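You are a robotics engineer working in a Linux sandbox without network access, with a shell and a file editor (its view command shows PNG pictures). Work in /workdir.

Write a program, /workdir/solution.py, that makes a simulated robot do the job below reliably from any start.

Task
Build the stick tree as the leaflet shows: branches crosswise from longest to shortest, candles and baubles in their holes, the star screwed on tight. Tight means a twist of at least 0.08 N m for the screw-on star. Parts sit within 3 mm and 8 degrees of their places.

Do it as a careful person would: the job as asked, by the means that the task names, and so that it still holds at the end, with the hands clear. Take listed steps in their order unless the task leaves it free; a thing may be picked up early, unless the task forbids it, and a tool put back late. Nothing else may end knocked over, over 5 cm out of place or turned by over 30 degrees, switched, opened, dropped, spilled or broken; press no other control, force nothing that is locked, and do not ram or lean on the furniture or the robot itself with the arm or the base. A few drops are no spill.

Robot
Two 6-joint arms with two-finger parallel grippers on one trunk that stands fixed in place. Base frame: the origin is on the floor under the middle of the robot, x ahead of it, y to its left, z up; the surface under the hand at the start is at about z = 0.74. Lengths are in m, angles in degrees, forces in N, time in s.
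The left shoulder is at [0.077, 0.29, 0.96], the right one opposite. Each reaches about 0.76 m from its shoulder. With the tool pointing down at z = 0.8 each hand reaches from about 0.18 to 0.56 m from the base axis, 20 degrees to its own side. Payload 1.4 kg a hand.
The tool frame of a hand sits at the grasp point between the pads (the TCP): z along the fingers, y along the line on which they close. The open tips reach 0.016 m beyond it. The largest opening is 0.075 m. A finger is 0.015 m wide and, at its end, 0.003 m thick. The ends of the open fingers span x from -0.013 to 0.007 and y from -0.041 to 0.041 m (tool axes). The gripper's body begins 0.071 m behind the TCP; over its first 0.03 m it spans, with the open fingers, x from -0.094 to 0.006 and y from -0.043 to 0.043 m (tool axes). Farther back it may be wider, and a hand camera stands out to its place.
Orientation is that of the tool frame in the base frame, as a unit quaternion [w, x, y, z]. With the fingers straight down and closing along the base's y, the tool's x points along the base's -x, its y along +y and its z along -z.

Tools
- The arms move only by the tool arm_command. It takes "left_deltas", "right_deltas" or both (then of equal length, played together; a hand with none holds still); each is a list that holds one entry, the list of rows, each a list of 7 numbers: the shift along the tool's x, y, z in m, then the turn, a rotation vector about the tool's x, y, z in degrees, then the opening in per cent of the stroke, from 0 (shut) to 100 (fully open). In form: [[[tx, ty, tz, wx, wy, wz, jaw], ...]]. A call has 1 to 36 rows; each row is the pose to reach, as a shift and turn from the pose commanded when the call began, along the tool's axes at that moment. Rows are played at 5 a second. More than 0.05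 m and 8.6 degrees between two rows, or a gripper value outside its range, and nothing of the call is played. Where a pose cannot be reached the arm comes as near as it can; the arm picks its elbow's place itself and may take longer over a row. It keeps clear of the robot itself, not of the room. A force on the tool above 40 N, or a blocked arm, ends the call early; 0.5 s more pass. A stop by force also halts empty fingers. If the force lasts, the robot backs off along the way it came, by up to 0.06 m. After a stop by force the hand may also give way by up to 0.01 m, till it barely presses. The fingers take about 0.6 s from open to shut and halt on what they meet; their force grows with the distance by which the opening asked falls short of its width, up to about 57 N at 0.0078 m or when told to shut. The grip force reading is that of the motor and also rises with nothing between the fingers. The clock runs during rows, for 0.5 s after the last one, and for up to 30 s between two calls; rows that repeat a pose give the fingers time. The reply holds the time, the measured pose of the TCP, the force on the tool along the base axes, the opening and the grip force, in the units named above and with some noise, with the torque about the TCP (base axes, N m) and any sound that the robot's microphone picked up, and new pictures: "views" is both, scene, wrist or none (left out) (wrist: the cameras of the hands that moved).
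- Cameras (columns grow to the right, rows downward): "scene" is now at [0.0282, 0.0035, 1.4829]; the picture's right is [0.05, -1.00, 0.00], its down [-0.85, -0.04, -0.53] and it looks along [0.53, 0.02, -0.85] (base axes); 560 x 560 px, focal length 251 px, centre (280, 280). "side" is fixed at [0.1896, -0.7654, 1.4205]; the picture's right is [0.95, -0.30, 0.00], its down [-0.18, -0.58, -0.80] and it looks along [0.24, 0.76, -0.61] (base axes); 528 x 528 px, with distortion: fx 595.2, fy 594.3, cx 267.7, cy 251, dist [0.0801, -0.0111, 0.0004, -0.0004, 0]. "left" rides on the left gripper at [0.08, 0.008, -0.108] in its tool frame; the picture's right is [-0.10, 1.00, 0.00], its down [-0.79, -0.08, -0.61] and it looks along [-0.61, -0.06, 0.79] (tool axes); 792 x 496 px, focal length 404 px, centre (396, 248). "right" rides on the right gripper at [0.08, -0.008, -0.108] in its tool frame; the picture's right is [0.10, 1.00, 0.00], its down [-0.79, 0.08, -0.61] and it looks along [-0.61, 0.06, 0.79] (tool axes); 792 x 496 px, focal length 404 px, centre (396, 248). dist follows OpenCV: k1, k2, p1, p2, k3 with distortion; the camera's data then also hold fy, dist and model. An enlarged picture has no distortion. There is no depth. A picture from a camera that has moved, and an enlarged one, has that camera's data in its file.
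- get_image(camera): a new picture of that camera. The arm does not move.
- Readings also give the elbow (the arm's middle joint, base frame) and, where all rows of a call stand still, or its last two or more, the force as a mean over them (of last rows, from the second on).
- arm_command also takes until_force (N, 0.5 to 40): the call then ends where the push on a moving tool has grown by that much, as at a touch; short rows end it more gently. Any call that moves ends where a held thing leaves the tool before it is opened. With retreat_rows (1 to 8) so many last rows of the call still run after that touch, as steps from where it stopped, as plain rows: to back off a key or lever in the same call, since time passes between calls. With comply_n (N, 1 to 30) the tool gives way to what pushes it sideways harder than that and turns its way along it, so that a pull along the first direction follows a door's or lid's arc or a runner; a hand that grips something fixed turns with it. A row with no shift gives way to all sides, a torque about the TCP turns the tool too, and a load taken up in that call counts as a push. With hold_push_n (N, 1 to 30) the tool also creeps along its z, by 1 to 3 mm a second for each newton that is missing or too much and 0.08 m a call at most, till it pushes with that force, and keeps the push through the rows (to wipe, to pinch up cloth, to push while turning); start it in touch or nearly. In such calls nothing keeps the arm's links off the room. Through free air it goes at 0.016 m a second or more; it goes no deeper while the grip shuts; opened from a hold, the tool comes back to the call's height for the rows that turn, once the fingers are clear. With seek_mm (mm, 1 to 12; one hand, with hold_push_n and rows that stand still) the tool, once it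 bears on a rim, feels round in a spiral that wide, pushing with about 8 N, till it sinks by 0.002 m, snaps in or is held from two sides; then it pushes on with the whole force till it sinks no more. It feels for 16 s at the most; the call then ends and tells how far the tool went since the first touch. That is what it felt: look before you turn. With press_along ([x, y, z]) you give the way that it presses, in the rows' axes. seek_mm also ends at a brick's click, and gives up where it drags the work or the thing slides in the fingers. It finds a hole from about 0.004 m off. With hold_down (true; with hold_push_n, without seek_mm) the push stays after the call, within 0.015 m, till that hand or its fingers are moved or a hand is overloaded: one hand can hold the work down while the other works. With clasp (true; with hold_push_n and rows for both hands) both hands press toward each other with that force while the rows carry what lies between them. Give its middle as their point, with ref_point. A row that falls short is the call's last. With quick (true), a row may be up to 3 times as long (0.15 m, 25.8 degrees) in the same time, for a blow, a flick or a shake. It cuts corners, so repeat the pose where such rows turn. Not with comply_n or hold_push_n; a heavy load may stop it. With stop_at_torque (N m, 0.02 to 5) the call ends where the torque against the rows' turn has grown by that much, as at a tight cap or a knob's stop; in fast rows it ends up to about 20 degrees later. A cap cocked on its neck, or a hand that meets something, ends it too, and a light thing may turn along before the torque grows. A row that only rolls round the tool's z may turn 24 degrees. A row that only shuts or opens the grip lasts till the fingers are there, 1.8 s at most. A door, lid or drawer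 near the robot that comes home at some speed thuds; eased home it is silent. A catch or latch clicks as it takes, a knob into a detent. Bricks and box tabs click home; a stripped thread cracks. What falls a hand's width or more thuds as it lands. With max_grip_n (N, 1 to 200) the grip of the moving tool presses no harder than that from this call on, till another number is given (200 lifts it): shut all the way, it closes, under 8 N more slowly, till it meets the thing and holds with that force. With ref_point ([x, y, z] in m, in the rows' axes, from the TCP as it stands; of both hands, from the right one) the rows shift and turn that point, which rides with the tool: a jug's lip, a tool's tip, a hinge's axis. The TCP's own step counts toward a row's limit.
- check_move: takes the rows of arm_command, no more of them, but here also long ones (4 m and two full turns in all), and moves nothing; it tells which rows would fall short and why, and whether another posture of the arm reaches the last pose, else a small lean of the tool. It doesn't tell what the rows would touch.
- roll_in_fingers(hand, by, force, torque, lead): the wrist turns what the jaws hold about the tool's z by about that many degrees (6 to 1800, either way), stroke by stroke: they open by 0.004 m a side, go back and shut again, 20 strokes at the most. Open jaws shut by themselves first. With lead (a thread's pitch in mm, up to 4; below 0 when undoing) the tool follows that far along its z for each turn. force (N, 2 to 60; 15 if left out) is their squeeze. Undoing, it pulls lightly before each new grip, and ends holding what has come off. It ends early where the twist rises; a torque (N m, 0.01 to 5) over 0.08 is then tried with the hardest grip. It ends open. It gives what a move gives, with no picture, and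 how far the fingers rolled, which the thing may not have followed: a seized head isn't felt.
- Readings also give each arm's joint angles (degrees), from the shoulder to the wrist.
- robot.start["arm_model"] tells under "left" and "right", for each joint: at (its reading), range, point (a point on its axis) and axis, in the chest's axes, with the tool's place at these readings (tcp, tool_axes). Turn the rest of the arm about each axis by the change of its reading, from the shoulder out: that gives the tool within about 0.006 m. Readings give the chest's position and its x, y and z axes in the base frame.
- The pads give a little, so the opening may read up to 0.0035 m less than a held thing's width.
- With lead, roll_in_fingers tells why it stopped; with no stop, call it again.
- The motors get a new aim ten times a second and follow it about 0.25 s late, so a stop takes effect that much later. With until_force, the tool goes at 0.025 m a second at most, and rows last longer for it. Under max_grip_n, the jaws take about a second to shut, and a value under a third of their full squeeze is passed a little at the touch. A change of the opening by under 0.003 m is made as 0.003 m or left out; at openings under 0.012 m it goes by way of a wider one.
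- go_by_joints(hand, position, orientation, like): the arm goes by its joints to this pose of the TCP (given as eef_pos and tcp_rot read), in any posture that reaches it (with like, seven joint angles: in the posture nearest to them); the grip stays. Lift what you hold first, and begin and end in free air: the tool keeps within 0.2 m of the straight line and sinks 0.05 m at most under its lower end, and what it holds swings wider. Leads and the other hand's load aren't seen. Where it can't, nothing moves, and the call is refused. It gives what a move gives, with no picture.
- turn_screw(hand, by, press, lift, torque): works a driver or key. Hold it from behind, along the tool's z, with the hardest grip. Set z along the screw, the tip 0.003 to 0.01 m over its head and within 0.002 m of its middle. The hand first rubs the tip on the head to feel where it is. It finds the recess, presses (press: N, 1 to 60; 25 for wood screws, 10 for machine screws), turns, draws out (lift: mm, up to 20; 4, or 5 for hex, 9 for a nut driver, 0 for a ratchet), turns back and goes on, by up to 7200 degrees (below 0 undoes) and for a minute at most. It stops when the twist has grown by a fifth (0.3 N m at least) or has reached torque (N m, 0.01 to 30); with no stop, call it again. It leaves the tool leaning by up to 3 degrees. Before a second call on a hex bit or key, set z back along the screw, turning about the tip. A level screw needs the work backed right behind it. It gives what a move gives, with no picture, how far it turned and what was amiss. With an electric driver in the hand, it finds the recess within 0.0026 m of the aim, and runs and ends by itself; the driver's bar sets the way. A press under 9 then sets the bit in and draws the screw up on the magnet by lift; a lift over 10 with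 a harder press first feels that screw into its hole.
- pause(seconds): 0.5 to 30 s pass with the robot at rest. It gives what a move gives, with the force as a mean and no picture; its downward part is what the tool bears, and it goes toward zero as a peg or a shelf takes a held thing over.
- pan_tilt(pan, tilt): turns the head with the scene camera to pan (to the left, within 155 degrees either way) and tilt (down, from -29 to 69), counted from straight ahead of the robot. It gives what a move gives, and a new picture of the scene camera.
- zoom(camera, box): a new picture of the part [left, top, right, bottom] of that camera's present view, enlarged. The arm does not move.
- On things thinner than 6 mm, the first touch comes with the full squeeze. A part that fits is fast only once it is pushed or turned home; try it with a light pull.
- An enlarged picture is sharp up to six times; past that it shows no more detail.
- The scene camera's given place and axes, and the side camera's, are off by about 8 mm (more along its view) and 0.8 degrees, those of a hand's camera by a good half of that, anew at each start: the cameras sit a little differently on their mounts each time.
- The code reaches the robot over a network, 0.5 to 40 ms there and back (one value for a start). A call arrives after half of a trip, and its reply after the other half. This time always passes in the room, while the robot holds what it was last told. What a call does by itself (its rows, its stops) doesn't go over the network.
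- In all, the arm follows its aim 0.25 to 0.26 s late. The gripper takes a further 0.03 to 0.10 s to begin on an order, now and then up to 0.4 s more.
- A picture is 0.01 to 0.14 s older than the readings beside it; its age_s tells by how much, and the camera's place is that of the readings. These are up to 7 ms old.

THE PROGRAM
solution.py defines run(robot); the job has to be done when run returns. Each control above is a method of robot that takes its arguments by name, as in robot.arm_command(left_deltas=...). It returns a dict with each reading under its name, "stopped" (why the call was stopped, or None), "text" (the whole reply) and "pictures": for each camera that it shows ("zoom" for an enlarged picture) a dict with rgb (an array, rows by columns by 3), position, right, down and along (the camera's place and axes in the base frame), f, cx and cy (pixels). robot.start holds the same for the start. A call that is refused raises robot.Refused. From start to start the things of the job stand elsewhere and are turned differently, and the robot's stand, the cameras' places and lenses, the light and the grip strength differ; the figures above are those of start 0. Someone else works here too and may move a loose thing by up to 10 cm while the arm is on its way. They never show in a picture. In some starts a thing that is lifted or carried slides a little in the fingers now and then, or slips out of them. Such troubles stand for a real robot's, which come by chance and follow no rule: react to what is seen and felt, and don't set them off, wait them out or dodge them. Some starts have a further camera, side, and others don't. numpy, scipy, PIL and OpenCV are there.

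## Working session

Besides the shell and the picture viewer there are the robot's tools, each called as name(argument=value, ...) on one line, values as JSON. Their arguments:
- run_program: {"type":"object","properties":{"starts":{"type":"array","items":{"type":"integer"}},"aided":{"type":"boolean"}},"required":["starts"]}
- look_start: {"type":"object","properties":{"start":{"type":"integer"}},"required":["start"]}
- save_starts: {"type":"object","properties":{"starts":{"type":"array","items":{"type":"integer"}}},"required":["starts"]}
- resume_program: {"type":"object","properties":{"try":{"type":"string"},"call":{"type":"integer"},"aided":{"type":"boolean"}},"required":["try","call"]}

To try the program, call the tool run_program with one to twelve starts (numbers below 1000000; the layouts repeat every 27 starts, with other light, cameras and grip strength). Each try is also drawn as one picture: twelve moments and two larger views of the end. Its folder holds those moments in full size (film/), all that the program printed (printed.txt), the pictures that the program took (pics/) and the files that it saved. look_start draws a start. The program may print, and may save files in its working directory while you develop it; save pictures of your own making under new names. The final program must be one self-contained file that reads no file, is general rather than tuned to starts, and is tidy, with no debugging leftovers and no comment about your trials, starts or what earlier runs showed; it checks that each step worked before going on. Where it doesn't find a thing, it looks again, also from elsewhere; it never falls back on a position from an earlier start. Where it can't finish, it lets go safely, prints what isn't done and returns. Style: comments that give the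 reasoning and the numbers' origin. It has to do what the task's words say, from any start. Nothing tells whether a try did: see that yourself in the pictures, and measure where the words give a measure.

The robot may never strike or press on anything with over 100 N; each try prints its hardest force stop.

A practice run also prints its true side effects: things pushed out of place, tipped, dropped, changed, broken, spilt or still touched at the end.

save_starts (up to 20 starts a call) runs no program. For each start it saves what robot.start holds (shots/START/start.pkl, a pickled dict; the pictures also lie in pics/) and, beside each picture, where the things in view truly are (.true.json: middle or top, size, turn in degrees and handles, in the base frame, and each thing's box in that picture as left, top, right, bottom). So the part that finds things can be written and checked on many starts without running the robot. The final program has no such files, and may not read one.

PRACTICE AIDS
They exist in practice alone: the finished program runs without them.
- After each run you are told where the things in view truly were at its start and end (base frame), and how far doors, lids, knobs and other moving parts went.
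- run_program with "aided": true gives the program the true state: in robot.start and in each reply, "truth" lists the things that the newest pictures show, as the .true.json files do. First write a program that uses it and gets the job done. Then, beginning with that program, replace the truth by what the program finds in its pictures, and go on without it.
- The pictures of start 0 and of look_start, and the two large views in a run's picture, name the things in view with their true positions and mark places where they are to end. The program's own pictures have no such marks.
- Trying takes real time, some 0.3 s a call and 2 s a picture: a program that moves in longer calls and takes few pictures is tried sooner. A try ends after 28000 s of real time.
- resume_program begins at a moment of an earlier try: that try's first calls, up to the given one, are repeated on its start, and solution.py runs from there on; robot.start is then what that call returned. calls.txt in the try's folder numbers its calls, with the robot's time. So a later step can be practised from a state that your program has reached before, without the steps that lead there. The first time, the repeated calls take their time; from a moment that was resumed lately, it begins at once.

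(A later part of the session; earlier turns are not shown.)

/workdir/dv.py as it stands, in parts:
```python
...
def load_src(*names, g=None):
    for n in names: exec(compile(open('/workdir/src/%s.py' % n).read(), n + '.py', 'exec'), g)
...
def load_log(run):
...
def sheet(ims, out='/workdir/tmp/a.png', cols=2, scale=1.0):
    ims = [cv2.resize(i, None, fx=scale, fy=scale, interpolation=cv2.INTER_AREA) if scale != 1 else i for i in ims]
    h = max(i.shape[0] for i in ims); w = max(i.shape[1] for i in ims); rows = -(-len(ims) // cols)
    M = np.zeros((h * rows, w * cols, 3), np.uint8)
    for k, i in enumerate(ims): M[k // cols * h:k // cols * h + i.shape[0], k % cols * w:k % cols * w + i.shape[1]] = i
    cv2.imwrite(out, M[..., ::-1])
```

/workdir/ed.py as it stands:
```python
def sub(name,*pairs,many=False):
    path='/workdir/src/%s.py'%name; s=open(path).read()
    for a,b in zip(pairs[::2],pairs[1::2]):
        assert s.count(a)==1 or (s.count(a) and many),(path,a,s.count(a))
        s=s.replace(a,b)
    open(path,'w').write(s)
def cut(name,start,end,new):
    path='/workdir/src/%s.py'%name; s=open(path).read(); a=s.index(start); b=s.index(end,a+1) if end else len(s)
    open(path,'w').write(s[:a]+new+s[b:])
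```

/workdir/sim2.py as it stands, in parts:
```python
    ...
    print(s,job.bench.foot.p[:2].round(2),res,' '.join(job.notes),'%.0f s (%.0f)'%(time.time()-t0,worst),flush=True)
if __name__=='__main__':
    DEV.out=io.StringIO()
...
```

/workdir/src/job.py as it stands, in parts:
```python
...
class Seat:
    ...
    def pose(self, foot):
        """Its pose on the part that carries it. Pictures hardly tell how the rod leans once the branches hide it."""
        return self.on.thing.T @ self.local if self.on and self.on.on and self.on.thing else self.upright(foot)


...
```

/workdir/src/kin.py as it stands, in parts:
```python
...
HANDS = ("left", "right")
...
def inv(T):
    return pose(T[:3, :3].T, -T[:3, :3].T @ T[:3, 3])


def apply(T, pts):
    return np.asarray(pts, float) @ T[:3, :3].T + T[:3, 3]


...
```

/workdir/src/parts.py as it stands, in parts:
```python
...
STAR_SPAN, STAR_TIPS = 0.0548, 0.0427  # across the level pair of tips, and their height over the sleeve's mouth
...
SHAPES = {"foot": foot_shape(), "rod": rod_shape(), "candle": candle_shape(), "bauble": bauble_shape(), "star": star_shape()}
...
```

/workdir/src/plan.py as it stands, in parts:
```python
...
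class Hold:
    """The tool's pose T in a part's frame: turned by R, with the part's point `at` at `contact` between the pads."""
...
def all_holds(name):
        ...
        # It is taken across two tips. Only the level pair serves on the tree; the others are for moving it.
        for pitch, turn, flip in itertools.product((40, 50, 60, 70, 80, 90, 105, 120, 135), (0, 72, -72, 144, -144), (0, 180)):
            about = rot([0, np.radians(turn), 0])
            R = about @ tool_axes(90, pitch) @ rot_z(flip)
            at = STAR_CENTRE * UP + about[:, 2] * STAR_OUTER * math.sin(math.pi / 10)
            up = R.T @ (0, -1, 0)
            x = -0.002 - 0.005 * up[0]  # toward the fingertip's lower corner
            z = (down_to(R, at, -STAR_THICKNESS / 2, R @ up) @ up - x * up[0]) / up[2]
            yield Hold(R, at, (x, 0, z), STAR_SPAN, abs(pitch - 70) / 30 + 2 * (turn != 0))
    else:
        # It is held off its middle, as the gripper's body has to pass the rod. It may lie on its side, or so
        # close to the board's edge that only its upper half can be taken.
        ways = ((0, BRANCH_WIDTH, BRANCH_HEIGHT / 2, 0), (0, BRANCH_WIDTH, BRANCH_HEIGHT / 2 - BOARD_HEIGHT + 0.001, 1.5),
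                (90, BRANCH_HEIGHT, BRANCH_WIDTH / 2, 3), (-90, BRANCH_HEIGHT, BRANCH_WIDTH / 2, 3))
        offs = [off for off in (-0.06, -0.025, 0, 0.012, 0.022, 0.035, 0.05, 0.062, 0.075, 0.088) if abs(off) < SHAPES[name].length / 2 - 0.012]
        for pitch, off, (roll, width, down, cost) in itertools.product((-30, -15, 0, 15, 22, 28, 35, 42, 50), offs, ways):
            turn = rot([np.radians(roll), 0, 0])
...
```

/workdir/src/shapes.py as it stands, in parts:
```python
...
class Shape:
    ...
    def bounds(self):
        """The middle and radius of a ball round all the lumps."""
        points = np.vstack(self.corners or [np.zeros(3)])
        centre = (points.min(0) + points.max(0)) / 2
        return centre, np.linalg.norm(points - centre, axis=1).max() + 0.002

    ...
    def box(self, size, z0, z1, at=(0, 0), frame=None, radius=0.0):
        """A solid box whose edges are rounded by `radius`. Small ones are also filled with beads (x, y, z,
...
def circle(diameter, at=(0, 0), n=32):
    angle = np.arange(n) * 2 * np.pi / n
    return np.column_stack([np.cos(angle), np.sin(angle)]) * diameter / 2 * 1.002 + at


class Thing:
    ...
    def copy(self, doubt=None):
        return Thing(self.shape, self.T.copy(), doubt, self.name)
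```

```bash
cd /workdir && grep -E "calib|fingers|head" runs/025_start9/dev.txt | cut -c1-150; echo; awk -F'[][]' '$2>830' runs/025_start0/dev.txt | grep -v -E "settle|travel|calib|   held|line up|lowered|survey|saved|examine|pick |at grip|search" | cut -c1-140 | head -90
```

```text
[3] fingers left [0.96, 0.96] [ 0.9987  0.3137  4.245   4.9539 -7.5395 -4.0276]
[6] fingers right [0.6, 0.6] [ -5.4518   2.2941   5.0874 -20.8245  19.9209   1.6573]
[10] head [0.92, 0.88, 0.92, 0.9, 0.99] [ 0.4352 -0.0471  0.749 ] -0.39104461669921875
[12] calib left True unsure 17.4 moved (0.03247106453071595, 3.4834758528264533)
[14] calib left False unsure 2.2 moved (0.0003527663321078567, 0.06494198622770356)
[16] calib left True unsure 4.5 moved (0.006772050617386918, 0.780409099988757)
[18] calib left True unsure 1.0 moved (0.004437007657970478, 0.5635059862960534)
[20] calib left True unsure 1.0 moved (0.0021459670823007386, 0.443002637636558)
[22] calib left True unsure 0.7 moved (0.0037817901536426612, 0.4135009615819725)
[24] calib left True unsure 0.7 moved (0.0022919691550095955, 0.28670749747404534)
[26] calib left True unsure 0.8 moved (0.0018089174710458004, 0.4056619704759731)
[29] calib right True unsure 17.3 moved (0.012885430778537346, 2.68118918752963)
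[31] calib right True unsure 1.1 moved (0.0033317256411536625, 3.2681718248589733)
[33] calib right True unsure 1.0 moved (0.004622050955273446, 0.715953975301405)
[35] calib right True unsure 0.6 moved (0.0016764449921543494, 0.3960180225519932)
[37] calib right True unsure 0.6 moved (0.0011611822076219107, 0.11781731126605217)
[39] calib right True unsure 0.5 moved (0.0007189836762142909, 0.08448562566921573)
[41] calib right True unsure 0.5 moved (0.0016996201273855455, 0.21014990068209607)
[43] calib right True unsure 0.6 moved (0.0004384792263485049, 0.11113666921456562)

[831] tip [-5.7 -5.2  9.6] scores 0.19 0.83 carrier [ -2. -14.] 90.48754896291355
[845] tip [-1.3  0.6  9.3] scores 0.45 0.70 carrier [ -1. -16.] 89.94971102145449
[885] tip [-0.5  0.4  8.6] scores 0.36 0.79 carrier [ -3. -16.] 89.35967962139605
[891] tip [-1.4  1.2  9.2] scores 0.46 0.77 carrier [ -1. -12.] 88.46767083794357
[917] tip [-1.4  1.1  8.5] scores 0.36 0.77 carrier [ -1. -14.] 88.40843045558556
[931] tip [-1.   1.1  8.8] scores 0.31 0.75 carrier [ -1. -16.] 88.20898582288122
[956] tip [-0.2  0.1 10.2] scores 0.47 0.74 carrier [ -3. -13.] 89.06586201034608
[970] tip [ 7.4 14.   3.2] scores 0.24 0.80 carrier [ -2. -16.] 89.00618913252511
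[971] TROUBLE the bauble does not find its hole
[977] carried bauble score 0.94 slid 0.0021 0.3 cost 1.8 play 0.004
[1005] tip [ 2.2 -0.6 12.7] scores 0.93 0.86 carrier [0. 0.] 0.002085321117192507
[1040] tip [ 1.1  0.  11.7] scores 0.96 0.85 carrier [0. 0.] 0.002085321117192507
[1062] tip [ 1.4  0.5 11.7] scores 0.95 0.88 carrier [0. 0.] 0.002085321117192507
[1103] tip [ 1.4 -1.4 12. ] scores 0.95 0.88 carrier [0. 0.] 0.002085321117192507
[1141] tip [-1.2 -0.6  6. ] scores 0.82 0.88 carrier [0. 0.] 0.002085321117192507
[1145] put down bauble score 1.00 off 0.0072 0.2 rack
[1151] fetch bauble 16 right cost 3.3 play 0.008 0.008 hold [-9.  0. 27.] [ 0.77  0.   -0.64]
[1161] gripped 0.0171 0.019
[1163] lifted 1.00 23 grip off [-2.  -0.1  0.5  0.9 -7.7 -1.1]
[1165] carried bauble score 0.99 slid 0.0003 0.1 cost 1.8 play 0.008
[1177] tip [-0.5 -0.6  8.5] scores 0.85 0.98 carrier [ 0. 13.] 89.01218249884789
[1182] left bauble 0.83 30 [ -0.7  -0.2   0.1  -2.1  -1.  -12.5] foot [-1.  -0.4  0.2 -0.3 -0.2 -9.2]
[1182] shift bauble right [ 0.579 -0.339  0.751] [ 0.46  -0.191  0.749] 
[1191] gripped 0.0171 0.019
[1193] lifted 1.00 24 grip off [ -0.   -0.    0.4   1.5 -19.9  -1.1]
[1195] carried bauble score 1.00 slid 0.0005 0.4 cost 1.1 play 0.008
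[1200] put down bauble score 0.96 off 0.0035 2.9 
[1200] fetch bauble 15 left cost 3.5 play 0.008 0.008 hold [-9.  0. 27.] [ 0.77  0.   -0.64]
[1210] gripped 0.0171 0.019
[1212] lifted 0.87 23 grip off [ 0.3  0.   1.1 -1.   6.3  1.4]
[1215] carried bauble score 0.69 slid 0.0010 0.4 cost 1.5 play 0.008
[1229] tip [ 0.6  0.3 11.5] scores 0.69 0.97 carrier [-6. -1.] 90.35037696271617
[1245] tip [ 0.6 -0.4  8.9] scores 0.68 0.96 carrier [-1. -1.] 90.76308310832219
[1250] left bauble 0.68 34 [0.1 0.1 0.3 3.5 6.8 5.9] foot [ 1.7 -0.8  0.2 -0.3 -0.1 -3.1]
[1250] fetch star 17 left cost 4.3 play 0.008 0.008 hold [ -0. -27.  59.] [ 0.    0.77 -0.64]
[1259] gripped 0.0 0.0548
[1260] TROUBLE the fingers missed the star
[1265] shift star left [0.377 0.319 0.754] [0.329 0.227 0.757] 
[1272] gripped 0.0 0.0548
[1273] TROUBLE the fingers missed the star
[1280] shift star left [0.379 0.321 0.754] [0.373 0.367 0.757] 
[1287] gripped 0.0 0.0548
[1288] TROUBLE the fingers missed the star
[1295] shift star left [0.379 0.321 0.754] [0.34  0.325 0.757] 
[1302] gripped 0.0 0.0548
[1303] TROUBLE the fingers missed the star
[1310] shift star left [0.379 0.321 0.754] [0.481 0.336 0.757] 
[1318] gripped 0.0 0.0548
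[1319] TROUBLE the fingers missed the star
[1326] shift star left [0.379 0.321 0.754] [0.478 0.343 0.757] 
[1333] gripped 0.0 0.0548
[1334] TROUBLE the fingers missed the star
[1341] shift star left [0.379 0.321 0.754] [0.427 0.337 0.757] 
[1348] gripped 0.0 0.0548
[1349] TROUBLE the fingers missed the star
[1356] shift star left [0.379 0.321 0.754] [0.494 0.35  0.757] 
[1364] gripped 0.0 0.0548
[1365] TROUBLE the fingers missed the star
```

```bash
cd /workdir && export OMP_NUM_THREADS=1; cat lk.py; awk -F'[][]' '$2>=1250 && $2<=1273' runs/025_start0/dev.txt | cut -c1-150 | grep -v survey; awk -F'[][]' '$2>=44 && $2<=66' runs/025_start0/dev.txt | cut -c1-150 | grep -v survey;  sed -n 1250,1262p runs/025_start0/calls.txt | cut -c1-120
```

```text
"""lk.py RUN scale cols n[:cam[:x0,y0,x1,y1]] ...  overlay of the look that ended at call n (cam = index of view); prefix r = raw"""
from dv import *
load_src('head','kin','shapes','fit','parts','body','survey',g=globals())
L=load_log(sys.argv[1]); scale=float(sys.argv[2]); cols=int(sys.argv[3]); ims=[]
def look_pictures(L,n):
    i=[k for k,e in enumerate(L) if e[1]=='note' and e[2]['tag']=='look' and e[0]==n][0]; rec=L[i][2]; out=[]
    for name,pts,T in rec['views']:
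        if name in HANDS: p=[e for e in L[:i] if name in (e[3].get('pictures') or {})][-1][3]['pictures'][name]; p=dict(p,rgb=p['rgb'])
        else:
            Z=[]
            for e in L[:i][::-1]:
                if e[1]=='zoom': Z.insert(0,dict(e[3]['pictures']['zoom'],rgb=e[3]['pictures']['zoom']['rgb']))
                elif Z: break
            p=stitched(Z)
        out.append((name,p,pts,T))
    return out,rec
for a in sys.argv[4:]:
    raw=a[0]=='r'; a=a.lstrip('r').split(':'); V,rec=look_pictures(L,int(a[0]))
    for k,(name,p,pts,T) in enumerate(V):
        if len(a)>1 and a[1] and int(a[1])!=k: continue
        box=list(map(int,a[2].split(','))) if len(a)>2 else [0,0,p['rgb'].shape[1],p['rgb'].shape[0]]
        im=cv2.resize(p['rgb'][box[1]:box[3],box[0]:box[2]],None,fx=scale,fy=scale,interpolation=cv2.INTER_CUBIC if scale>1 else cv2.INTER_AREA).copy()
        for u,v,g in [] if raw else pts: cv2.circle(im,(int(((u-box[0]+.5)*scale-.5)*16),int(((v-box[1]+.5)*scale-.5)*16)),16,(0,255,255) if g else (255,0,255),-1,cv2.LINE_AA,4)
        cv2.putText(im,'%s %s'%(a[0],name),(4,16),0,0.55,(255,255,0),2); ims.append(im)
sheet(ims,cols=cols)
[1250] left bauble 0.68 34 [0.1 0.1 0.3 3.5 6.8 5.9] foot [ 1.7 -0.8  0.2 -0.3 -0.1 -3.1]
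[1250] saved n17 1250
[1250] fetch star 17 left cost 4.3 play 0.008 0.008 hold [ -0. -27.  59.] [ 0.    0.77 -0.64]
[1251] travel right 23 rows, miss [-0.5  1.7 -0.8] [ 0.43 -0.04 -0.28  0.01 -0.19 -0.28] None
[1252] travel left 18 rows, miss [-0.7  0.9  0.1] [ 0.03 -0.16 -0.26 -0.08  0.05 -0.12] None
[1253] pick star score 0.94 seen 62 moved 0.0021 1.9 up -0.02
[1255] pick star score 0.99 seen 76 moved 0.0005 0.5 up -0.02
[1255]    settle [ 2.9 -1.2  0.5] back [-0.4 -0.2  0.7]
[1256]    settle [ 1.8  1.5 -4. ] back [-0.4 -0.2  0.7]
[1257]    settle [-0.9  1.6  1.4] back 
[1258]    settle [ 0.8  0.6 -0.3] back 
[1258] at grip [ 0.8  0.6 -0.3] opening 0.0703 asked 0.0708
[1259] gripped 0.0 0.0548
[1260] TROUBLE the fingers missed the star
[1262] travel left 14 rows, miss [ 0.1  0.4 -0.9] [ 0.06  0.01 -0.19 -0.25  0.01 -0.09] None
[1265] shift star left [0.377 0.319 0.754] [0.329 0.227 0.757] 
[1266] travel left 8 rows, miss [ 0.3 -0.1 -1.9] [-0.03  0.34  0.01 -0.32 -0.02  0.13] None
[1267] pick star score 0.96 seen 56 moved 0.0024 1.5 up -0.02
[1269] pick star score 0.99 seen 80 moved 0.0005 0.3 up -0.03
[1269]    settle [ 2.  -0.1  1.1] back [0.5 1.6 1.2]
[1270]    settle [-0.2 -2.1 -5.3] back [0.4 1.5 1.2]
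[1271]    settle [ 0.3 -0.9  1. ] back 
[1271] at grip [ 0.3 -0.9  1. ] opening 0.0711 asked 0.0708
[1272] gripped 0.0 0.0548
[1273] TROUBLE the fingers missed the star
[44] travel right 11 rows, miss [-0.5  2.3  0.8] [ 0.36 -0.07  0.09  0.4   0.08 -0.44] None
[44] saved awake 44
[44] endangered star [0.6   0.022 0.757] True
[44] shift star left [0.6   0.022 0.757] [0.376 0.319 0.757] 
[45] travel left 22 rows, miss [ 0.5  2.4 -3.4] [ 0.26  0.02 -0.71 -0.69 -0.19 -0.46] None
[46] pick star score 0.94 seen 78 moved 0.0049 0.5 up -0.04
[47] travel left 1 rows, miss [ 0.9 -1.1  0.5] [-0.04 -0.08 -0.12 -0.45  0.03 -0.08] None
[48] pick star score 0.91 seen 78 moved 0.0006 0.2 up -0.04
[50] pick star score 0.94 seen 82 moved 0.0005 0.1 up -0.04
[50]    settle [ 0.5 -1.3  0.9] back [-1.5 -0.4  0.3]
[51]    settle [ 1.5  3.3 -8. ] back [-1.5 -0.4  0.4]
[52]    settle [ 1.5 -1.1 -1.3] back 
[53]    settle [-0.3  0.2 -1.9] back 
[54]    settle [-0.5  1.7 -0.1] back 
[55]    settle [0.6 0.8 0.5] back 
[55] at grip [0.6 0.8 0.5] opening 0.0581 asked 0.0584
[56] gripped 0.0536 0.0548
[58]    held star 0.89 None [ -1.    1.   -0.6 -37.3   4.8 -11. ]
[58] lifted 0.92 83 grip off [ -2.    1.4  -0.  -45.3   2.8 -15.5]
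[59] travel left 20 rows, miss [-3.  -0.6  0.3] [-0.24 -0.38 -0.11  0.81 -0.13  0.17] star
[60]    held star 0.90 None [ 0.3  0.2 -0.4 -6.2  0.9 -1.8]
[60] carried star score 0.86 slid 0.0007 0.5 cost 1.9 play 0.008
[65] put down star score 0.91 off 0.0037 2.1 
[65] fetch rod 0 left cost 4.1 play 0.008 0.008 hold [-11.   0. 101.] [ 0.97  0.   -0.26]
[66] travel left 13 rows, miss [-0.4 -0.1  0.5] [-0.05 -0.15 -0.    0.22  0.09  0.05] None
1250 1826.5 s get_image
1251 1834.4 s arm_command
1252 1840.2 s arm_command
1253 1840.2 s get_image
1254 1841.8 s arm_command
1255 1841.8 s get_image
1256 1843.4 s arm_command
1257 1844.9 s arm_command
1258 1846.5 s arm_command
1259 1848.2 s arm_command
1260 1849.6 s arm_command
1261 1851.7 s arm_command
1262 1857.5 s arm_command
```

```bash
cd /workdir && export OMP_NUM_THREADS=1; python lk.py 025_start0 1.2 2 1255:0:150,0,650,330 1269:0:150,0,650,330 50:0:150,0,650,330 58:0:150,0,650,330
```

```text
(no output)
```

View /workdir/tmp/a.png

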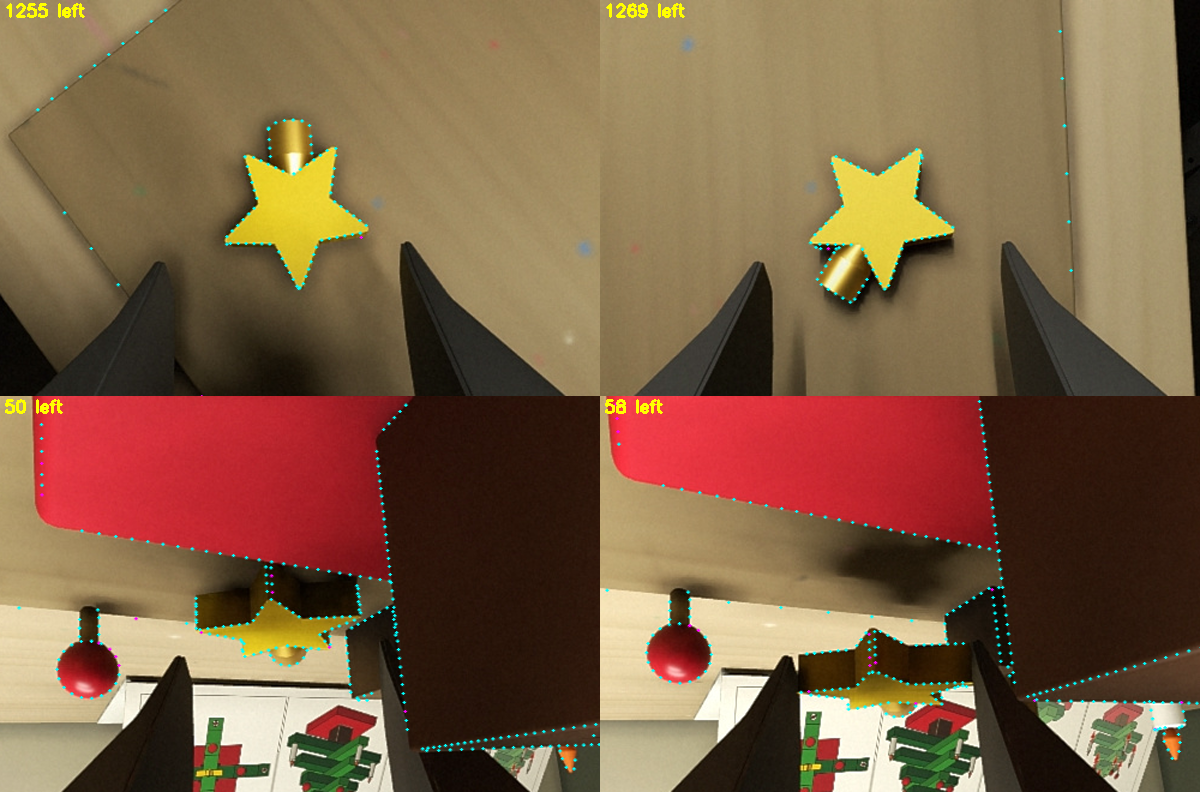

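```bash
cd /workdir && export OMP_NUM_THREADS=1; python - <<'E'
from ed import *
sub('plan','''            yield Hold(R, at, (x, 0, z), STAR_SPAN,''','''            if z < 0.016:
                yield Hold(R, at, (x, 0, z), STAR_SPAN,''')
E
cat > lh.py <<'E'
"""lh.py RUN scale cols half n[:view] ... crops round the held (or named) thing; raw and overlay side by side"""
from dv import *
load_src('head','kin','shapes','fit','parts','body','survey',g=globals())
import os
def look_pictures(L,n):
    i=[k for k,e in enumerate(L) if e[1]=='note' and e[2]['tag']=='look' and e[0]==n][0]; rec=L[i][2]; out=[]
    for name,pts,T in rec['views']:
        if name in HANDS: p=[e for e in L[:i] if name in (e[3].get('pictures') or {})][-1][3]['pictures'][name]; out.append((name,dict(p,rgb=p['rgb']),pts,T))
    return out,rec
if __name__=='__main__':
  L=load_log(sys.argv[1]); scale=float(sys.argv[2]); cols=int(sys.argv[3]); half=int(sys.argv[4]); ims=[]
  for a in sys.argv[5:]:
    raw=a[0]=='r'; a=a.lstrip('r').split(':'); V,rec=look_pictures(L,int(a[0])); nm,TT,_,sc=rec['things'][-1]
    held=[t for t in rec['things'] if t[0]==os.environ.get('NAME','bauble')]
    tip=apply(V[0][3]@inv(pose(np.array([[-.1,1,0],[-.79,-.08,-.61],[-.61,-.06,.79]]).T,(.08,0,-.108))),(0,0,0.01))
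    nm,TT,_,sc=min(held,key=lambda t:np.linalg.norm(t[1][:3,3]-tip))
    for k,(name,p,pts,T) in enumerate(V):
        if len(a)>1 and a[1] and int(a[1])!=k: continue
        c=apply(inv(T)@TT,SHAPES[nm].bounds[0]); u,v=int(p['cx']+p['f']*c[0]/c[2]),int(p['cy']+p['f']*c[1]/c[2])
        u=min(max(u,half),792-half); v=min(max(v,half),496-half); box=[u-half,v-half,u+half,v+half]
        im=cv2.resize(p['rgb'][box[1]:box[3],box[0]:box[2]],None,fx=scale,fy=scale,interpolation=cv2.INTER_CUBIC).copy()
        for u,v,g in [] if raw else pts: cv2.circle(im,(int(((u-box[0]+.5)*scale-.5)*16),int(((v-box[1]+.5)*scale-.5)*16)),20,(0,255,255) if g else (255,0,255),-1,cv2.LINE_AA,4)
        cv2.putText(im,'%s %s %.2f'%(a[0],name,sc),(4,16),0,0.55,(255,255,0),2); ims.append(im)
  sheet(ims,cols=cols)
E
python lh.py 025_start0 2.2 5 60 530 532 548 556 655 686 689 762 799 831 885
```

```text
(no output)
```

View /workdir/tmp/a.png

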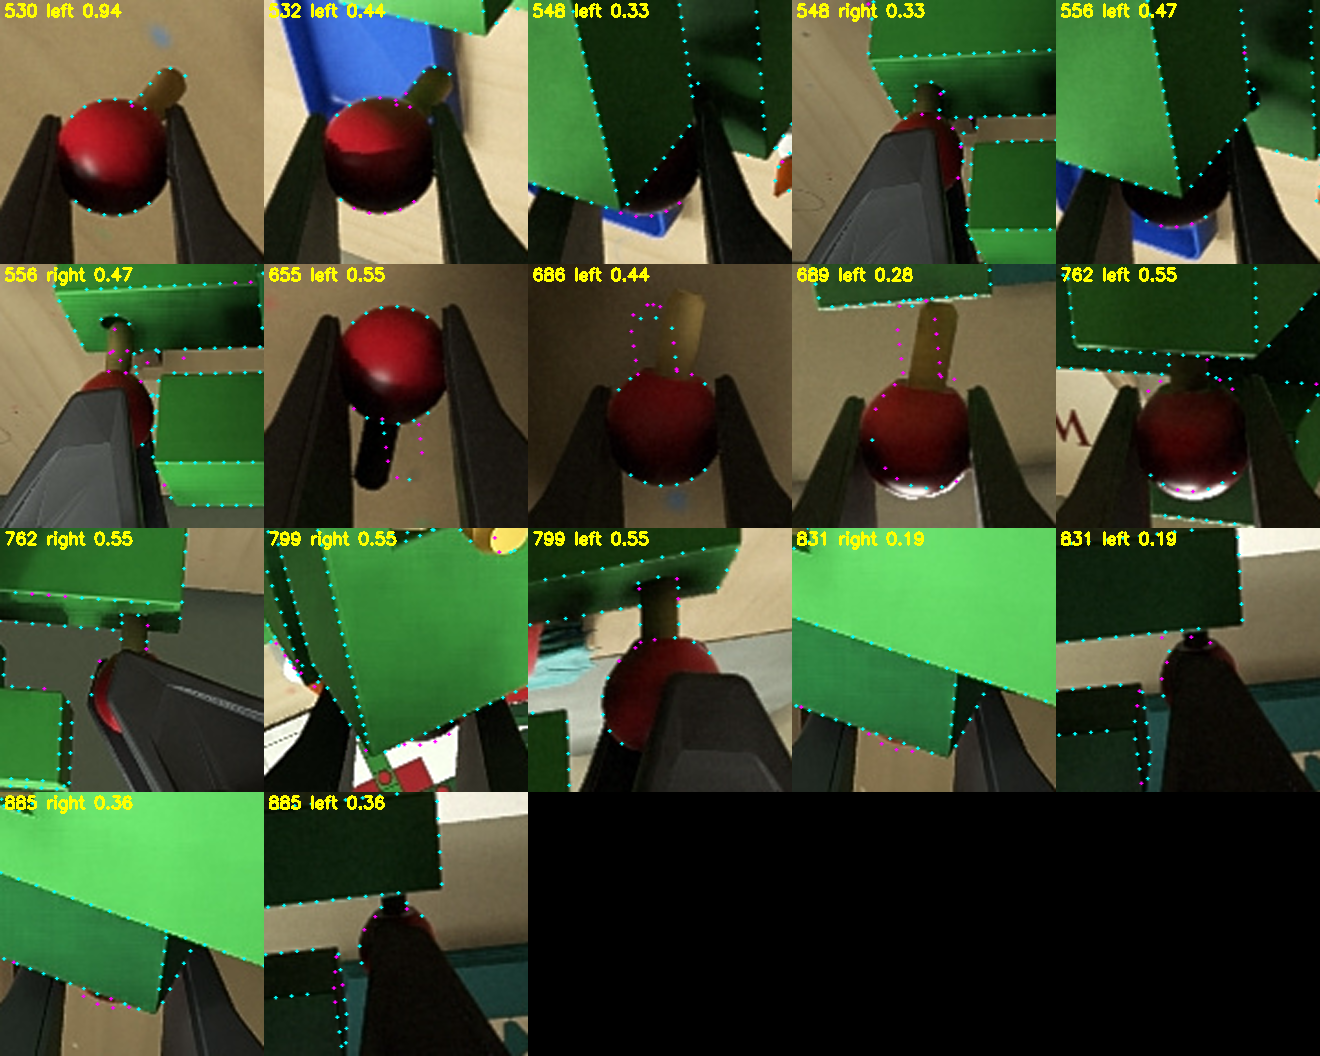

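```bash
cd /workdir && cat src/fit.py; cat src/eye.py
```

```text
# ---------------------------------------------------------------- fitting shapes to pictures


def paint_match(rgb, paint):
    """How well colours (0-255) suit a paint, from 0 to 1. The limits are wide, as the colour cast differs."""
    r, g, b = (rgb[..., i].astype(np.float32) + 4 for i in range(3))

    def above(x, low, high):
        return np.clip((x - low) / (high - low), 0, 1)

    if paint == "green":
        return above(g / np.maximum(r, b), 1.15, 1.35)
    if paint == "red":
        return above(r / g, 1.5, 1.9) * above(b / g, 0.6, 0.8)
    if paint == "brown":
        return above(r / g, 1.02, 1.15) * above(-r / g, -4.0, -3.0)
    if paint == "wood":
        return above(r / b, 1.15, 1.4) * above(r / g, 0.9, 1.0) * above(-r / g, -2.2, -1.8)
    if paint == "white":
        return above(np.minimum(np.minimum(r, g), b) / np.maximum(r, g), 0.4, 0.6) * above(g, 25, 50)
    if paint in ("yellow", "brass"):
        return np.maximum(above(g / b, 1.3, 1.7), above(g, 200, 240)) * above(r / g, 0.8, 0.9) * above(-r / g, -2.2, -1.8)
    if paint == "flame":
        return above(r / g, 1.2, 1.5) * above(g / b, 1.1, 1.5)
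    if paint == "black":
        return above(-np.maximum(r, g), -170, -110)
    return np.ones_like(r)


class View:
    """A picture with its lens, taken by `camera` (a Thing whose axes are right, down, along)."""

    def __init__(self, picture, camera):
        self.rgb, self.camera = picture["rgb"], camera
        self.f, self.centre = picture["f"], np.array([picture["cx"], picture["cy"]]) - 0.5
        self.size = np.array(self.rgb.shape[1::-1])
        self.soft = cv2.GaussianBlur(self.rgb.astype(np.float32), (0, 0), 0.7)

    def fixed(self):
        """The same picture from a camera that a fit may not move."""
        view = copy.copy(self)
        view.camera = self.camera.copy()
        return view

    def project(self, points):
        c = apply(inv(self.camera.T), points)
        depth = np.maximum(c[..., 2], 1e-4)
        return self.centre + self.f * c[..., :2] / depth[..., None], depth

    def pixels(self, length, at):
        return int(min(150, length * self.f / max(0.05, np.linalg.norm(at - self.camera.p))))

    def ray(self, uv):
        xy = (np.asarray(uv, float) - self.centre) / self.f
        return np.concatenate([xy, np.ones_like(xy[..., :1])], -1) @ self.camera.T[:3, :3].T

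    def on_level(self, uv, z):
        ray = self.ray(uv)
        return self.camera.p + ray * ((z - self.camera.p[2]) / ray[..., 2:])

    def inside(self, uv, margin=3):
        return ((uv >= margin) & (uv < self.size - 1 - margin)).all(-1)

    def shows(self, thing):
        """Whether any of a thing may be in the picture."""
        centre, radius = thing.shape.bounds
        uv, depth = self.project(apply(thing.T, centre))
        margin = radius * self.f * 1.5 / depth
        return bool(((uv > -margin) & (uv < self.size + margin)).all())

    def colours(self, uv):
        flat = uv.reshape(len(uv), -1, 2).astype(np.float32)
        got = cv2.remap(self.soft, flat, None, cv2.INTER_LINEAR, borderMode=cv2.BORDER_REPLICATE)
        return got.reshape(*uv.shape[:-1], 3)


def told_pose(picture):
    R = np.column_stack([picture["right"], picture["down"], picture["along"]])
    return pose(Rotation.from_matrix(R).as_matrix(), picture["position"])


def hidden(eye, points, things, margin):
    """Which points lie behind one of the things. The last millimetre of each sight line is let off."""
    sight = eye - points
    points = points + 0.001 * sight / np.linalg.norm(sight, axis=1, keepdims=True)
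    mask = np.zeros(len(points), bool)
    if not len(points):
        return mask
    # Only a thing whose bounding ball meets the cone round the sight lines needs the full test.
    far = np.linalg.norm(sight, axis=1)
    axis = unit(-sight.mean(0))
    cone = math.acos(min(1.0, (-sight @ axis / far).min()))
    for thing in things:
        centre, radius = thing.shape.bounds
        to = thing.T[:3, :3] @ centre + thing.T[:3, 3] - eye
        apart = math.sqrt(to @ to)
        if apart > radius and (apart - radius > far.max() or
                               math.acos(max(-1.0, min(1.0, to @ axis / apart))) > cone + math.asin(radius / apart)):
            continue
        back = inv(thing.T)
        mask |= thing.shape.hides(apply(back, eye), apply(back, points), getattr(thing, "margin", margin))
    return mask


class Trace:
    """The edge points of one thing in one view, with the colour steps found across them."""

    def __init__(self, view, thing, others, reach, spacing):
        self.view, self.thing = view, thing
        eye = view.camera.p
        t = thing.shape.outline_points(apply(inv(thing.T), eye), spacing / view.f)
        points = apply(thing.T, t[:, :3])
        uv, depth = view.project(points)
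        keep = view.inside(uv) & (depth > 0.03)
        self.expected = int(keep.sum())
        keep[keep] = ~hidden(eye, points[keep], [thing], -0.0003)
        keep[keep] = ~hidden(eye, points[keep], [o for o in others if o is not thing], -0.0002)
        t, points, uv = t[keep], points[keep], uv[keep]
        self.local, self.weight, self.uv, self.n = t[:, :3], t[:, 11], uv, len(t)
        self.steps = np.arange(-reach, reach + 1)
        if not self.n:
            return
        R = thing.T[:3, :3]
        tangent = view.project(points + 1e-4 * t[:, 3:6] @ R.T)[0] - uv
        tangent /= np.linalg.norm(tangent, axis=1, keepdims=True) + 1e-12
        normal = tangent[:, ::-1] * (1, -1)
        inward = view.project(points + 1e-4 * t[:, 6:9] @ R.T)[0] - uv
        self.normal = normal * np.where((normal * inward).sum(1) < 0, -1, 1)[:, None]
        across = np.arange(-reach - 3, reach + 4)[None, :, None, None] * self.normal[:, None, None]
        along = np.array([-1.5, 0, 1.5])[None, None, :, None] * tangent[:, None, None]
        rgb = view.colours(uv[:, None, None] + across + along).mean(2)
        # The root evens out steps in bright and in dark places.
        tone = np.sqrt(rgb + 6)
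        step = tone[:, 4:-2] - tone[:, 2:-4]
        self.slope = np.linalg.norm(rgb[:, 4:-2] - rgb[:, 2:-4], axis=2)
        strength = np.linalg.norm(step, axis=2) + np.linalg.norm(step - step.mean(2, keepdims=True), axis=2)
        match = np.ones_like(strength)
        for paint in np.unique(t[:, 9]).astype(int):
            rows = t[:, 9] == paint
            match[rows] = paint_match(rgb[rows, 6:], PAINTS[paint])
        rim = t[:, 10] == RIM
        match[rim] *= step[rim].sum(2) > 0
        self.strength = np.clip(strength - 0.15, 0, None) * match
        self.score = self.strength / (self.strength + 1.0)

    def best_shift(self, spread):
        """The shift in the picture at which most points lie on a step, and their mean score there."""
        reach = self.steps[-1]
        stride = max(1, reach // 20)
        grid = np.arange(-(reach // stride), reach // stride + 1) * stride
        shifts = np.stack(np.meshgrid(grid, grid), -1).reshape(-1, 2)
        shifts = shifts[np.linalg.norm(shifts, axis=1) <= reach]
        score = ndimage.gaussian_filter1d(ndimage.maximum_filter1d(self.score, 2 * (spread // 2) + stride, axis=1),
                                          max(0.5, spread / 2), axis=1)
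        index = np.rint(self.normal @ shifts.T).astype(int) + reach
        votes = self.weight @ np.take_along_axis(score, index, 1) / self.weight.sum()
        best = np.argmax(votes * (1 - 0.15 * (shifts ** 2).sum(1) / reach ** 2))
        return shifts[best], votes[best]

    def pick(self, width, shift=(0, 0)):
        """Take for each point the best step near where it is expected, to a fraction of a pixel."""
        off = self.steps - (self.normal @ shift)[:, None]
        peak = np.zeros_like(self.score, bool)
        peak[:, 1:-1] = (self.slope[:, 1:-1] >= self.slope[:, :-2]) & (self.slope[:, 1:-1] > self.slope[:, 2:])
        merit = self.score * peak * np.exp(-0.5 * (off / width) ** 2) * (abs(off) < 2.5 * width)
        k = np.clip(merit.argmax(1), 1, len(self.steps) - 2)
        i = np.arange(self.n)
        a, b, c = self.slope[i, k - 1], self.slope[i, k], self.slope[i, k + 1]
        fraction = np.clip(0.5 * (c - a) / np.maximum(2 * b - a - c, 1e-6), -0.5, 0.5)
        self.found = (self.uv * self.normal).sum(1) + self.steps[k] + fraction
        self.trust = self.weight * np.clip(2 * self.score[i, k], 0, 1) * (merit[i, k] > 0.01)

    def misfit(self):
        """Pixels by which each point misses its step, and their change with a move of the point (base axes)."""
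        view = self.view
        points = apply(self.thing.T, self.local)
        uv, depth = view.project(points)
        slant = ((uv - view.centre) * self.normal).sum(1)
        rate = np.column_stack([self.normal * view.f, -slant]) / depth[:, None] @ view.camera.T[:3, :3].T
        return (uv * self.normal).sum(1) - self.found, rate, points

    def agreement(self, within=1.5):
        """The share of the points that lie on a clear step."""
        if not self.n:
            return 0.0
        return float((self.trust * (abs(self.misfit()[0]) < within)).sum() / self.weight.sum())


def doubt_matrix(doubt):
    if isinstance(doubt, np.ndarray):
        return doubt
    return np.diag(np.concatenate([np.broadcast_to(doubt[0], 3), np.radians(np.broadcast_to(doubt[1], 3))]) ** 2)


def surprise(thing, before):
    """The square of how far a fit has moved a thing, measured by its doubt and 1.5 mm or degrees more."""
    moved = difference(thing.T, before)
    return float(moved @ np.linalg.solve(doubt_matrix(thing.doubt) + doubt_matrix((0.0015, 1.5)), moved))


def leeway(view, thing):
    """How far (m) the doubts let a thing lie from its expected place in a view."""
    far = np.linalg.norm(thing.p - view.camera.p)
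    movers = [(thing, 0.03)] + ([] if thing.carrier is view.camera else [(view.camera, far), (thing.carrier, 0.15)])
    spreads = [(np.diag(doubt_matrix(x.doubt)), lever) for x, lever in movers if x and x.doubt is not None]
    return min(0.03, 2.5 * math.sqrt(sum(v[:3].max() + v[3:].max() * lever ** 2 for v, lever in spreads)))


def fit(pairs, others=(), search=0.0, rounds=(4, 2, 1.2), spacing=7):
    """Move the things and cameras that have a doubt until the edges lie on the pictures' colour steps.

    `pairs` are (view, thing); `search` (m; None: as the doubts allow) is how far each may be off at first, and
    `rounds` the pixels within which a step is sought after that. All that moved gets its remaining
    `covariance`. Returns the traces."""
    things = list({id(t): t for _, t in pairs}.values())
    blockers = things + [o for o in others if not any(o is t for t in things)]
    free = list({id(x): x for v, t in pairs for x in (v.camera, t, t.carrier) if x and x.doubt is not None}.values())
    slot = {id(x): slice(6 * i, 6 * i + 6) for i, x in enumerate(free)}
    prior = {id(x): x.T.copy() for x in free}
    stiffness = [np.linalg.inv(doubt_matrix(x.doubt)) for x in free]
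    traces, H = [], np.eye(6 * len(free))
    for turn, width in enumerate(rounds):
        traces = []
        for view, thing in pairs:
            wide = 0 if turn else leeway(view, thing) if search is None else search
            trace = Trace(view, thing, blockers, int(2.5 * width) + 2 + view.pixels(wide, thing.p), spacing)
            if trace.n:
                trace.pick(width, trace.best_shift(int(width))[0] if wide else (0, 0))
            traces.append(trace)
        for inner in range(5 if free else 0):
            H, g = np.zeros((6 * len(free),) * 2), np.zeros(6 * len(free))
            for x, K in zip(free, stiffness):
                s = slot[id(x)]
                H[s, s] += K
                g[s] += K @ difference(x.T, prior[id(x)])
            for trace in traces:
                camera, carrier = trace.view.camera, trace.thing.carrier
                movers = [(trace.thing, 1)] + ([] if carrier is camera else [(carrier, 1), (camera, -1)])
                movers = [(x, sign) for x, sign in movers if id(x) in slot]
                if not trace.n or not movers:
                    continue
                miss, rate, points = trace.misfit()
                scale = max(0.5 * width, 0.6) if inner > 1 else max(width, np.median(abs(miss)))
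                # Neighbouring points share their errors, so each counts as good to 1 px only.
                w = trace.trust / (1 + (miss / scale) ** 2)
                J = np.hstack([sign * np.hstack([rate, cross(points - x.p, rate)]) for x, sign in movers])
                index = np.r_[tuple(slot[id(x)] for x, _ in movers)]
                H[np.ix_(index, index)] += J.T @ (J * w[:, None])
                g[index] += J.T @ (w * miss)
            move = -np.linalg.solve(H, g)
            for x in free:
                d, old = move[slot[id(x)]], x.T
                x.T = pose(rot(d[3:]) @ old[:3, :3], old[:3, 3] + d[:3])
                for rider in (t for t in blockers if t.carrier is x):
                    rider.T = x.T @ inv(old) @ rider.T
                    if id(rider) in prior:
                        prior[id(rider)] = x.T @ inv(old) @ prior[id(rider)]
    covariance = np.linalg.inv(H)
    for x in free:
        x.covariance = covariance[slot[id(x)], slot[id(x)]]
    return traces
def finger_outline(opening):
    """The edges of both fingers as the hand's own camera sees them (tool frame), fitted to many pictures."""
    outer = np.array([(2.1, 5.3, 15.9), (4.9, 7.8, -11.1), (4.6, 18.9, -37)]) / 1000 + (0, opening / 2, 0)
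    inner = np.array([(-6.5, 0.4, 16.1), (-20.3, 0.7, 2.3), (-47.9, 2.5, -29)]) / 1000 + (0, opening / 2, 0)
    s = Shape()
    for k in (-1, 1):
        A, B = outer * (1, k, 1), inner * (1, k, 1)
        for i in range(2):
            s.edge(A[i], A[i + 1], (1, 0, 0), unit((-1, k, 0)), "black")
            s.edge(B[i], B[i + 1], (0, -k, 0), unit((-1, 0, 1)), "black")
        tip = np.array([A[0, 0], k * (opening / 2 + 0.0003), A[0, 2]])
        s.edge(tip, B[0], (0, -k, 0), (0, 0, 1), "black", weight=0.5)
        s.edge(tip, A[0], (1, 0, 0), (0, 0, 1), "black")
    return s
```

```bash
cd /workdir && for s in 18 2; do echo == $s; grep -E "fingers (l|r)|calib.*False" runs/025_start$s/dev.txt | cut -c1-120; grep -E "TROUBLE|fetch (candle|bauble)|shift|tip|endangered|JAM|left (bauble|candle)|put down|confirm" runs/025_start$s/dev.txt | sed -E 's/ foot \[.*//; s/ carrier \[.*//' | cut -c1-130 | head -64; done
```

```text
== 18
[3] fingers left [0.95, 0.94] [-1.9886 -2.1995 -0.2598 -5.774  -1.7201  1.9418]
[6] fingers right [0.97, 0.96] [ 6.8796  1.8573 -2.7173 -2.8545  0.8406 -1.3763]
[72] JAM
[356] fetch candle 9 right cost 8.3 play 0.008 0.0006 hold [-11.   0.  50.] [ 0.83  0.   -0.56]
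[397] tip [-0.4 -0.5  6.5] scores 0.87 0.95
[402] left candle 0.91 75 [ 0.3  0.3  0.3 -7.6  2.1 -3.5]
[402] fetch candle 10 right cost 2.8 play 0.008 0.008 hold [-9.  0. 53.] [ 0.64  0.   -0.77]
[427] tip [ 0.4 -0.1  7.3] scores 0.83 0.93
[432] left candle 0.96 76 [-0.2 -0.2  0.3 -9.9  5.3  5. ]
[432] fetch candle 11 left cost 3.2 play 0.008 0.008 hold [-7.  0. 39.] [ 0.77  0.   -0.64]
[464] tip [-0.2  0.2  9.5] scores 0.79 0.90
[469] left candle 0.91 83 [ 0.2  0.   0.3 -2.2  6.1 -2.9]
[469] fetch candle 12 left cost 8.6 play 0.008 0.0006 hold [-12.   0.  49.] [ 0.88  0.   -0.47]
[521] tip [ 3.3 -4.1 16.5] scores 0.88 0.97
[538] tip [ 0.1 -0.3 10.7] scores 0.89 0.95
[543] left candle 0.92 78 [  0.2  -0.4   0.5 -10.1   2.9  -0.4]
[543] fetch bauble 13 right cost 6.7 play 0.008 0.004 hold [-6. -0. 32.] [ 0.54  0.   -0.84]
[569] tip [-0.2 -0.   7.5] scores 0.61 0.92
[574] left bauble 0.46 24 [ -1.1  -0.2   0.1   6.   -4.3 -10.6]
[577] confirm bauble 0.67 18 [ 0.3 -0.   0.2 -9.9 -2.2 -5. ]
[577] fetch bauble 14 left cost 2.6 play 0.008 0.008 hold [-9.  0. 27.] [ 0.77  0.   -0.64]
[627] tip [ 0.2 -0.3  4.3] scores 0.33 0.99
[639] tip [ 0.2 -0.2  7. ] scores 0.44 0.96
[663] tip [-0.3  0.1  6.6] scores 0.36 0.99
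[677] tip [ 0.6  0.2 12.5] scores 0.62 0.96
[702] tip [-0.3 -0.3 11.6] scores 0.63 0.98
[741] tip [-0.4  0.3  7.3] scores 0.40 0.97
[779] tip [ 0.9 -0.3 12.7] scores 0.64 0.97
[790] tip [ 0.7 -0.3 12.2] scores 0.66 1.00
[791] TROUBLE the bauble does not find its hole
[801] put down bauble score 0.30 off 0.0000 0.0 
[810] fetch bauble 14 left cost 2.3 play 0.008 0.008 hold [-8.  0. 29.] [ 0.64  0.   -0.77]
[858] tip [-2.2 -0.4  9.1] scores 0.47 0.96
[867] TROUBLE the bauble or the branch 6 is not where it should be
[872] TROUBLE the bauble sits badly in the fingers
[905] tip [ 0.5 -0.   8.6] scores 0.88 0.97
[909] put down bauble score 0.81 off 0.0034 0.2 rack
[920] fetch bauble 14 right cost 3.0 play 0.008 0.008 hold [-8.  0. 29.] [ 0.64  0.   -0.77]
[975] tip [-1.3  0.1 13. ] scores 0.81 0.94
[986] tip [2.1 0.  9. ] scores 0.67 0.93
[996] tip [1.8 0.3 8.9] scores 0.66 0.93
[1017] tip [ 0.3 -0.2  9.9] scores 0.72 0.91
[1022] left bauble 0.74 32 [ 0.3  0.7 -0.1 -0.3  5.7 -4.8]
[1022] fetch bauble 15 left cost 4.4 play 0.008 0.008 hold [-9.  0. 30.] [ 0.77  0.   -0.64]
[1073] tip [ 0.4 -0.6  5.3] scores 0.80 0.95
[1078] left bauble 0.72 35 [  0.2   0.2   0.2   0.1   6.8 -21.2]
[1078] fetch bauble 16 right cost 9.1 play 0.004 0.002 hold [-12.   1.  21.] [ 1.    0.   -0.09]
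[1099] TROUBLE the bauble or the branch 5 is not where it should be
[1112] put down bauble score 0.92 off 0.0096 0.6 
[1121] shift bauble left [ 0.415 -0.141  0.751] [0.439 0.146 0.749] 
[1123] TROUBLE the bauble is not where it was
[1133] shift bauble left [ 0.415 -0.139  0.751] [0.434 0.07  0.749] 
[1135] TROUBLE the bauble is not where it was
[1144] TROUBLE there is no way to take the bauble
[1151] shift bauble left [ 0.415 -0.136  0.751] [0.376 0.261 0.749] 
[1155] TROUBLE the bauble is not where it was
[1164] TROUBLE there is no way to take the bauble
[1171] shift bauble left [ 0.414 -0.138  0.753] [ 0.389 -0.196  0.749] 
[1177] TROUBLE the bauble is not where it was
[1188] TROUBLE there is no way to take the bauble
== 2
[3] fingers left [0.97, 0.95] [ 4.4035 -2.8507 -9.1967  1.7021  3.2681 -2.0208]
[6] fingers right [0.96, 0.95] [ 3.3812  2.692  -1.1412 -1.3389  5.8852  0.9614]
[44] endangered star [ 0.365 -0.081  0.757] True
[44] shift star left [ 0.365 -0.081  0.757] [0.459 0.366 0.757] 
[63] put down star score 0.94 off 0.0053 2.3 
[335] fetch candle 9 left cost 6.8 play 0.008 0.0006 hold [-10.   0.  51.] [ 0.77  0.   -0.64]
[363] TROUBLE the candle or the branch 2 is not where it should be
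[379] tip [ 0.9 -0.3  8.4] scores 0.83 1.00
[383] put down candle score 0.85 off 0.0030 0.2 rack
[387] fetch candle 9 left cost 6.8 play 0.008 0.0006 hold [-10.   0.  51.] [ 0.77  0.   -0.64]
[431] tip [ 3.8 12.9 30.4] scores 0.45 0.52
[446] TROUBLE the candle or the branch 2 is not where it should be
[481] tip [ 0.8 -0.4 10.5] scores 0.86 0.99
[485] put down candle score 0.94 off 0.0029 0.1 rack
[498] fetch candle 9 left cost 6.0 play 0.008 0.0006 hold [-9.  0. 53.] [ 0.64  0.   -0.77]
[551] tip [-1.2 -0.4 12.2] scores 0.72 0.94
[580] tip [ 0.4 -0.2 13.6] scores 0.80 0.96
[620] tip [-1.   0.1  8.3] scores 0.85 0.97
[625] left candle 0.95 65 [ 0.3  0.8  0.9  8.7 -0.6  2.3]
[625] fetch candle 10 left cost 2.8 play 0.008 0.008 hold [-9.  0. 53.] [ 0.64  0.   -0.77]
[641] TROUBLE the candle or the branch 2 is not where it should be
[675] tip [ 0.6 -1.   9.9] scores 0.62 1.00
[679] put down candle score 0.94 off 0.0030 0.3 rack
[692] fetch candle 10 left cost 2.8 play 0.008 0.008 hold [-9.  0. 53.] [ 0.64  0.   -0.77]
[739] tip [ 0.1 -0.1  8. ] scores 0.83 0.88
[744] left candle 0.91 70 [-0.1  0.   0.3 21.2  9.8  4.5]
[744] fetch candle 11 left cost 4.4 play 0.008 0.008 hold [-7.  0. 38.] [ 0.83  0.   -0.56]
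[778] tip [-0.2  0.1  9.2] scores 0.85 0.94
[783] left candle 0.92 80 [ 0.1  0.2  0.4  4.2 -4.1  1. ]
[783] fetch candle 12 right cost 2.5 play 0.008 0.008 hold [-6.  0. 40.] [ 0.64  0.   -0.77]
[812] tip [ 0.3 -0.5 12.7] scores 0.78 0.97
[822] tip [-0.2 -0.1  8.3] scores 0.75 0.94
[827] left candle 0.94 74 [ -0.2  -0.6   0.6  -8.8 -19.2  -0.2]
[842] fetch bauble 14 left cost 7.0 play 0.008 0.004 hold [-10.   0.  27.] [ 0.94  0.   -0.34]
[852] TROUBLE the bauble sits badly in the fingers
[861] put down bauble score 0.33 off 0.0000 0.0 
[885] fetch bauble 14 right cost 8.3 play 0.004 0.004 hold [-12.   1.  21.] [ 1.    0.   -0.09]
[887] TROUBLE the bauble lies otherwise than it seemed
[914] fetch bauble 14 right cost 4.1 play 0.008 0.008 hold [-11.   0.  26.] [ 0.87  0.   -0.5 ]
[916] TROUBLE the bauble lies otherwise than it seemed
[937] fetch bauble 14 right cost 5.8 play 0.004 0.008 hold [-9.  0. 30.] [ 0.77  0.   -0.64]
[939] TROUBLE the bauble lies otherwise than it seemed
[960] fetch bauble 14 right cost 5.1 play 0.008 0.008 hold [-10.   0.  28.] [ 0.87  0.   -0.5 ]
[962] TROUBLE the bauble lies otherwise than it seemed
[983] fetch bauble 14 right cost 4.0 play 0.008 0.008 hold [-11.   0.  26.] [ 0.87  0.   -0.5 ]
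[985] TROUBLE the bauble lies otherwise than it seemed
[1015] fetch bauble 14 right cost 5.2 play 0.008 0.008 hold [-10.   0.  28.] [ 0.87  0.   -0.5 ]
[1017] TROUBLE the bauble lies otherwise than it seemed
[1046] fetch bauble 14 right cost 6.3 play 0.008 0.008 hold [-12.   0.  21.] [ 1.    0.   -0.09]
[1048] TROUBLE the bauble is not where it was
```

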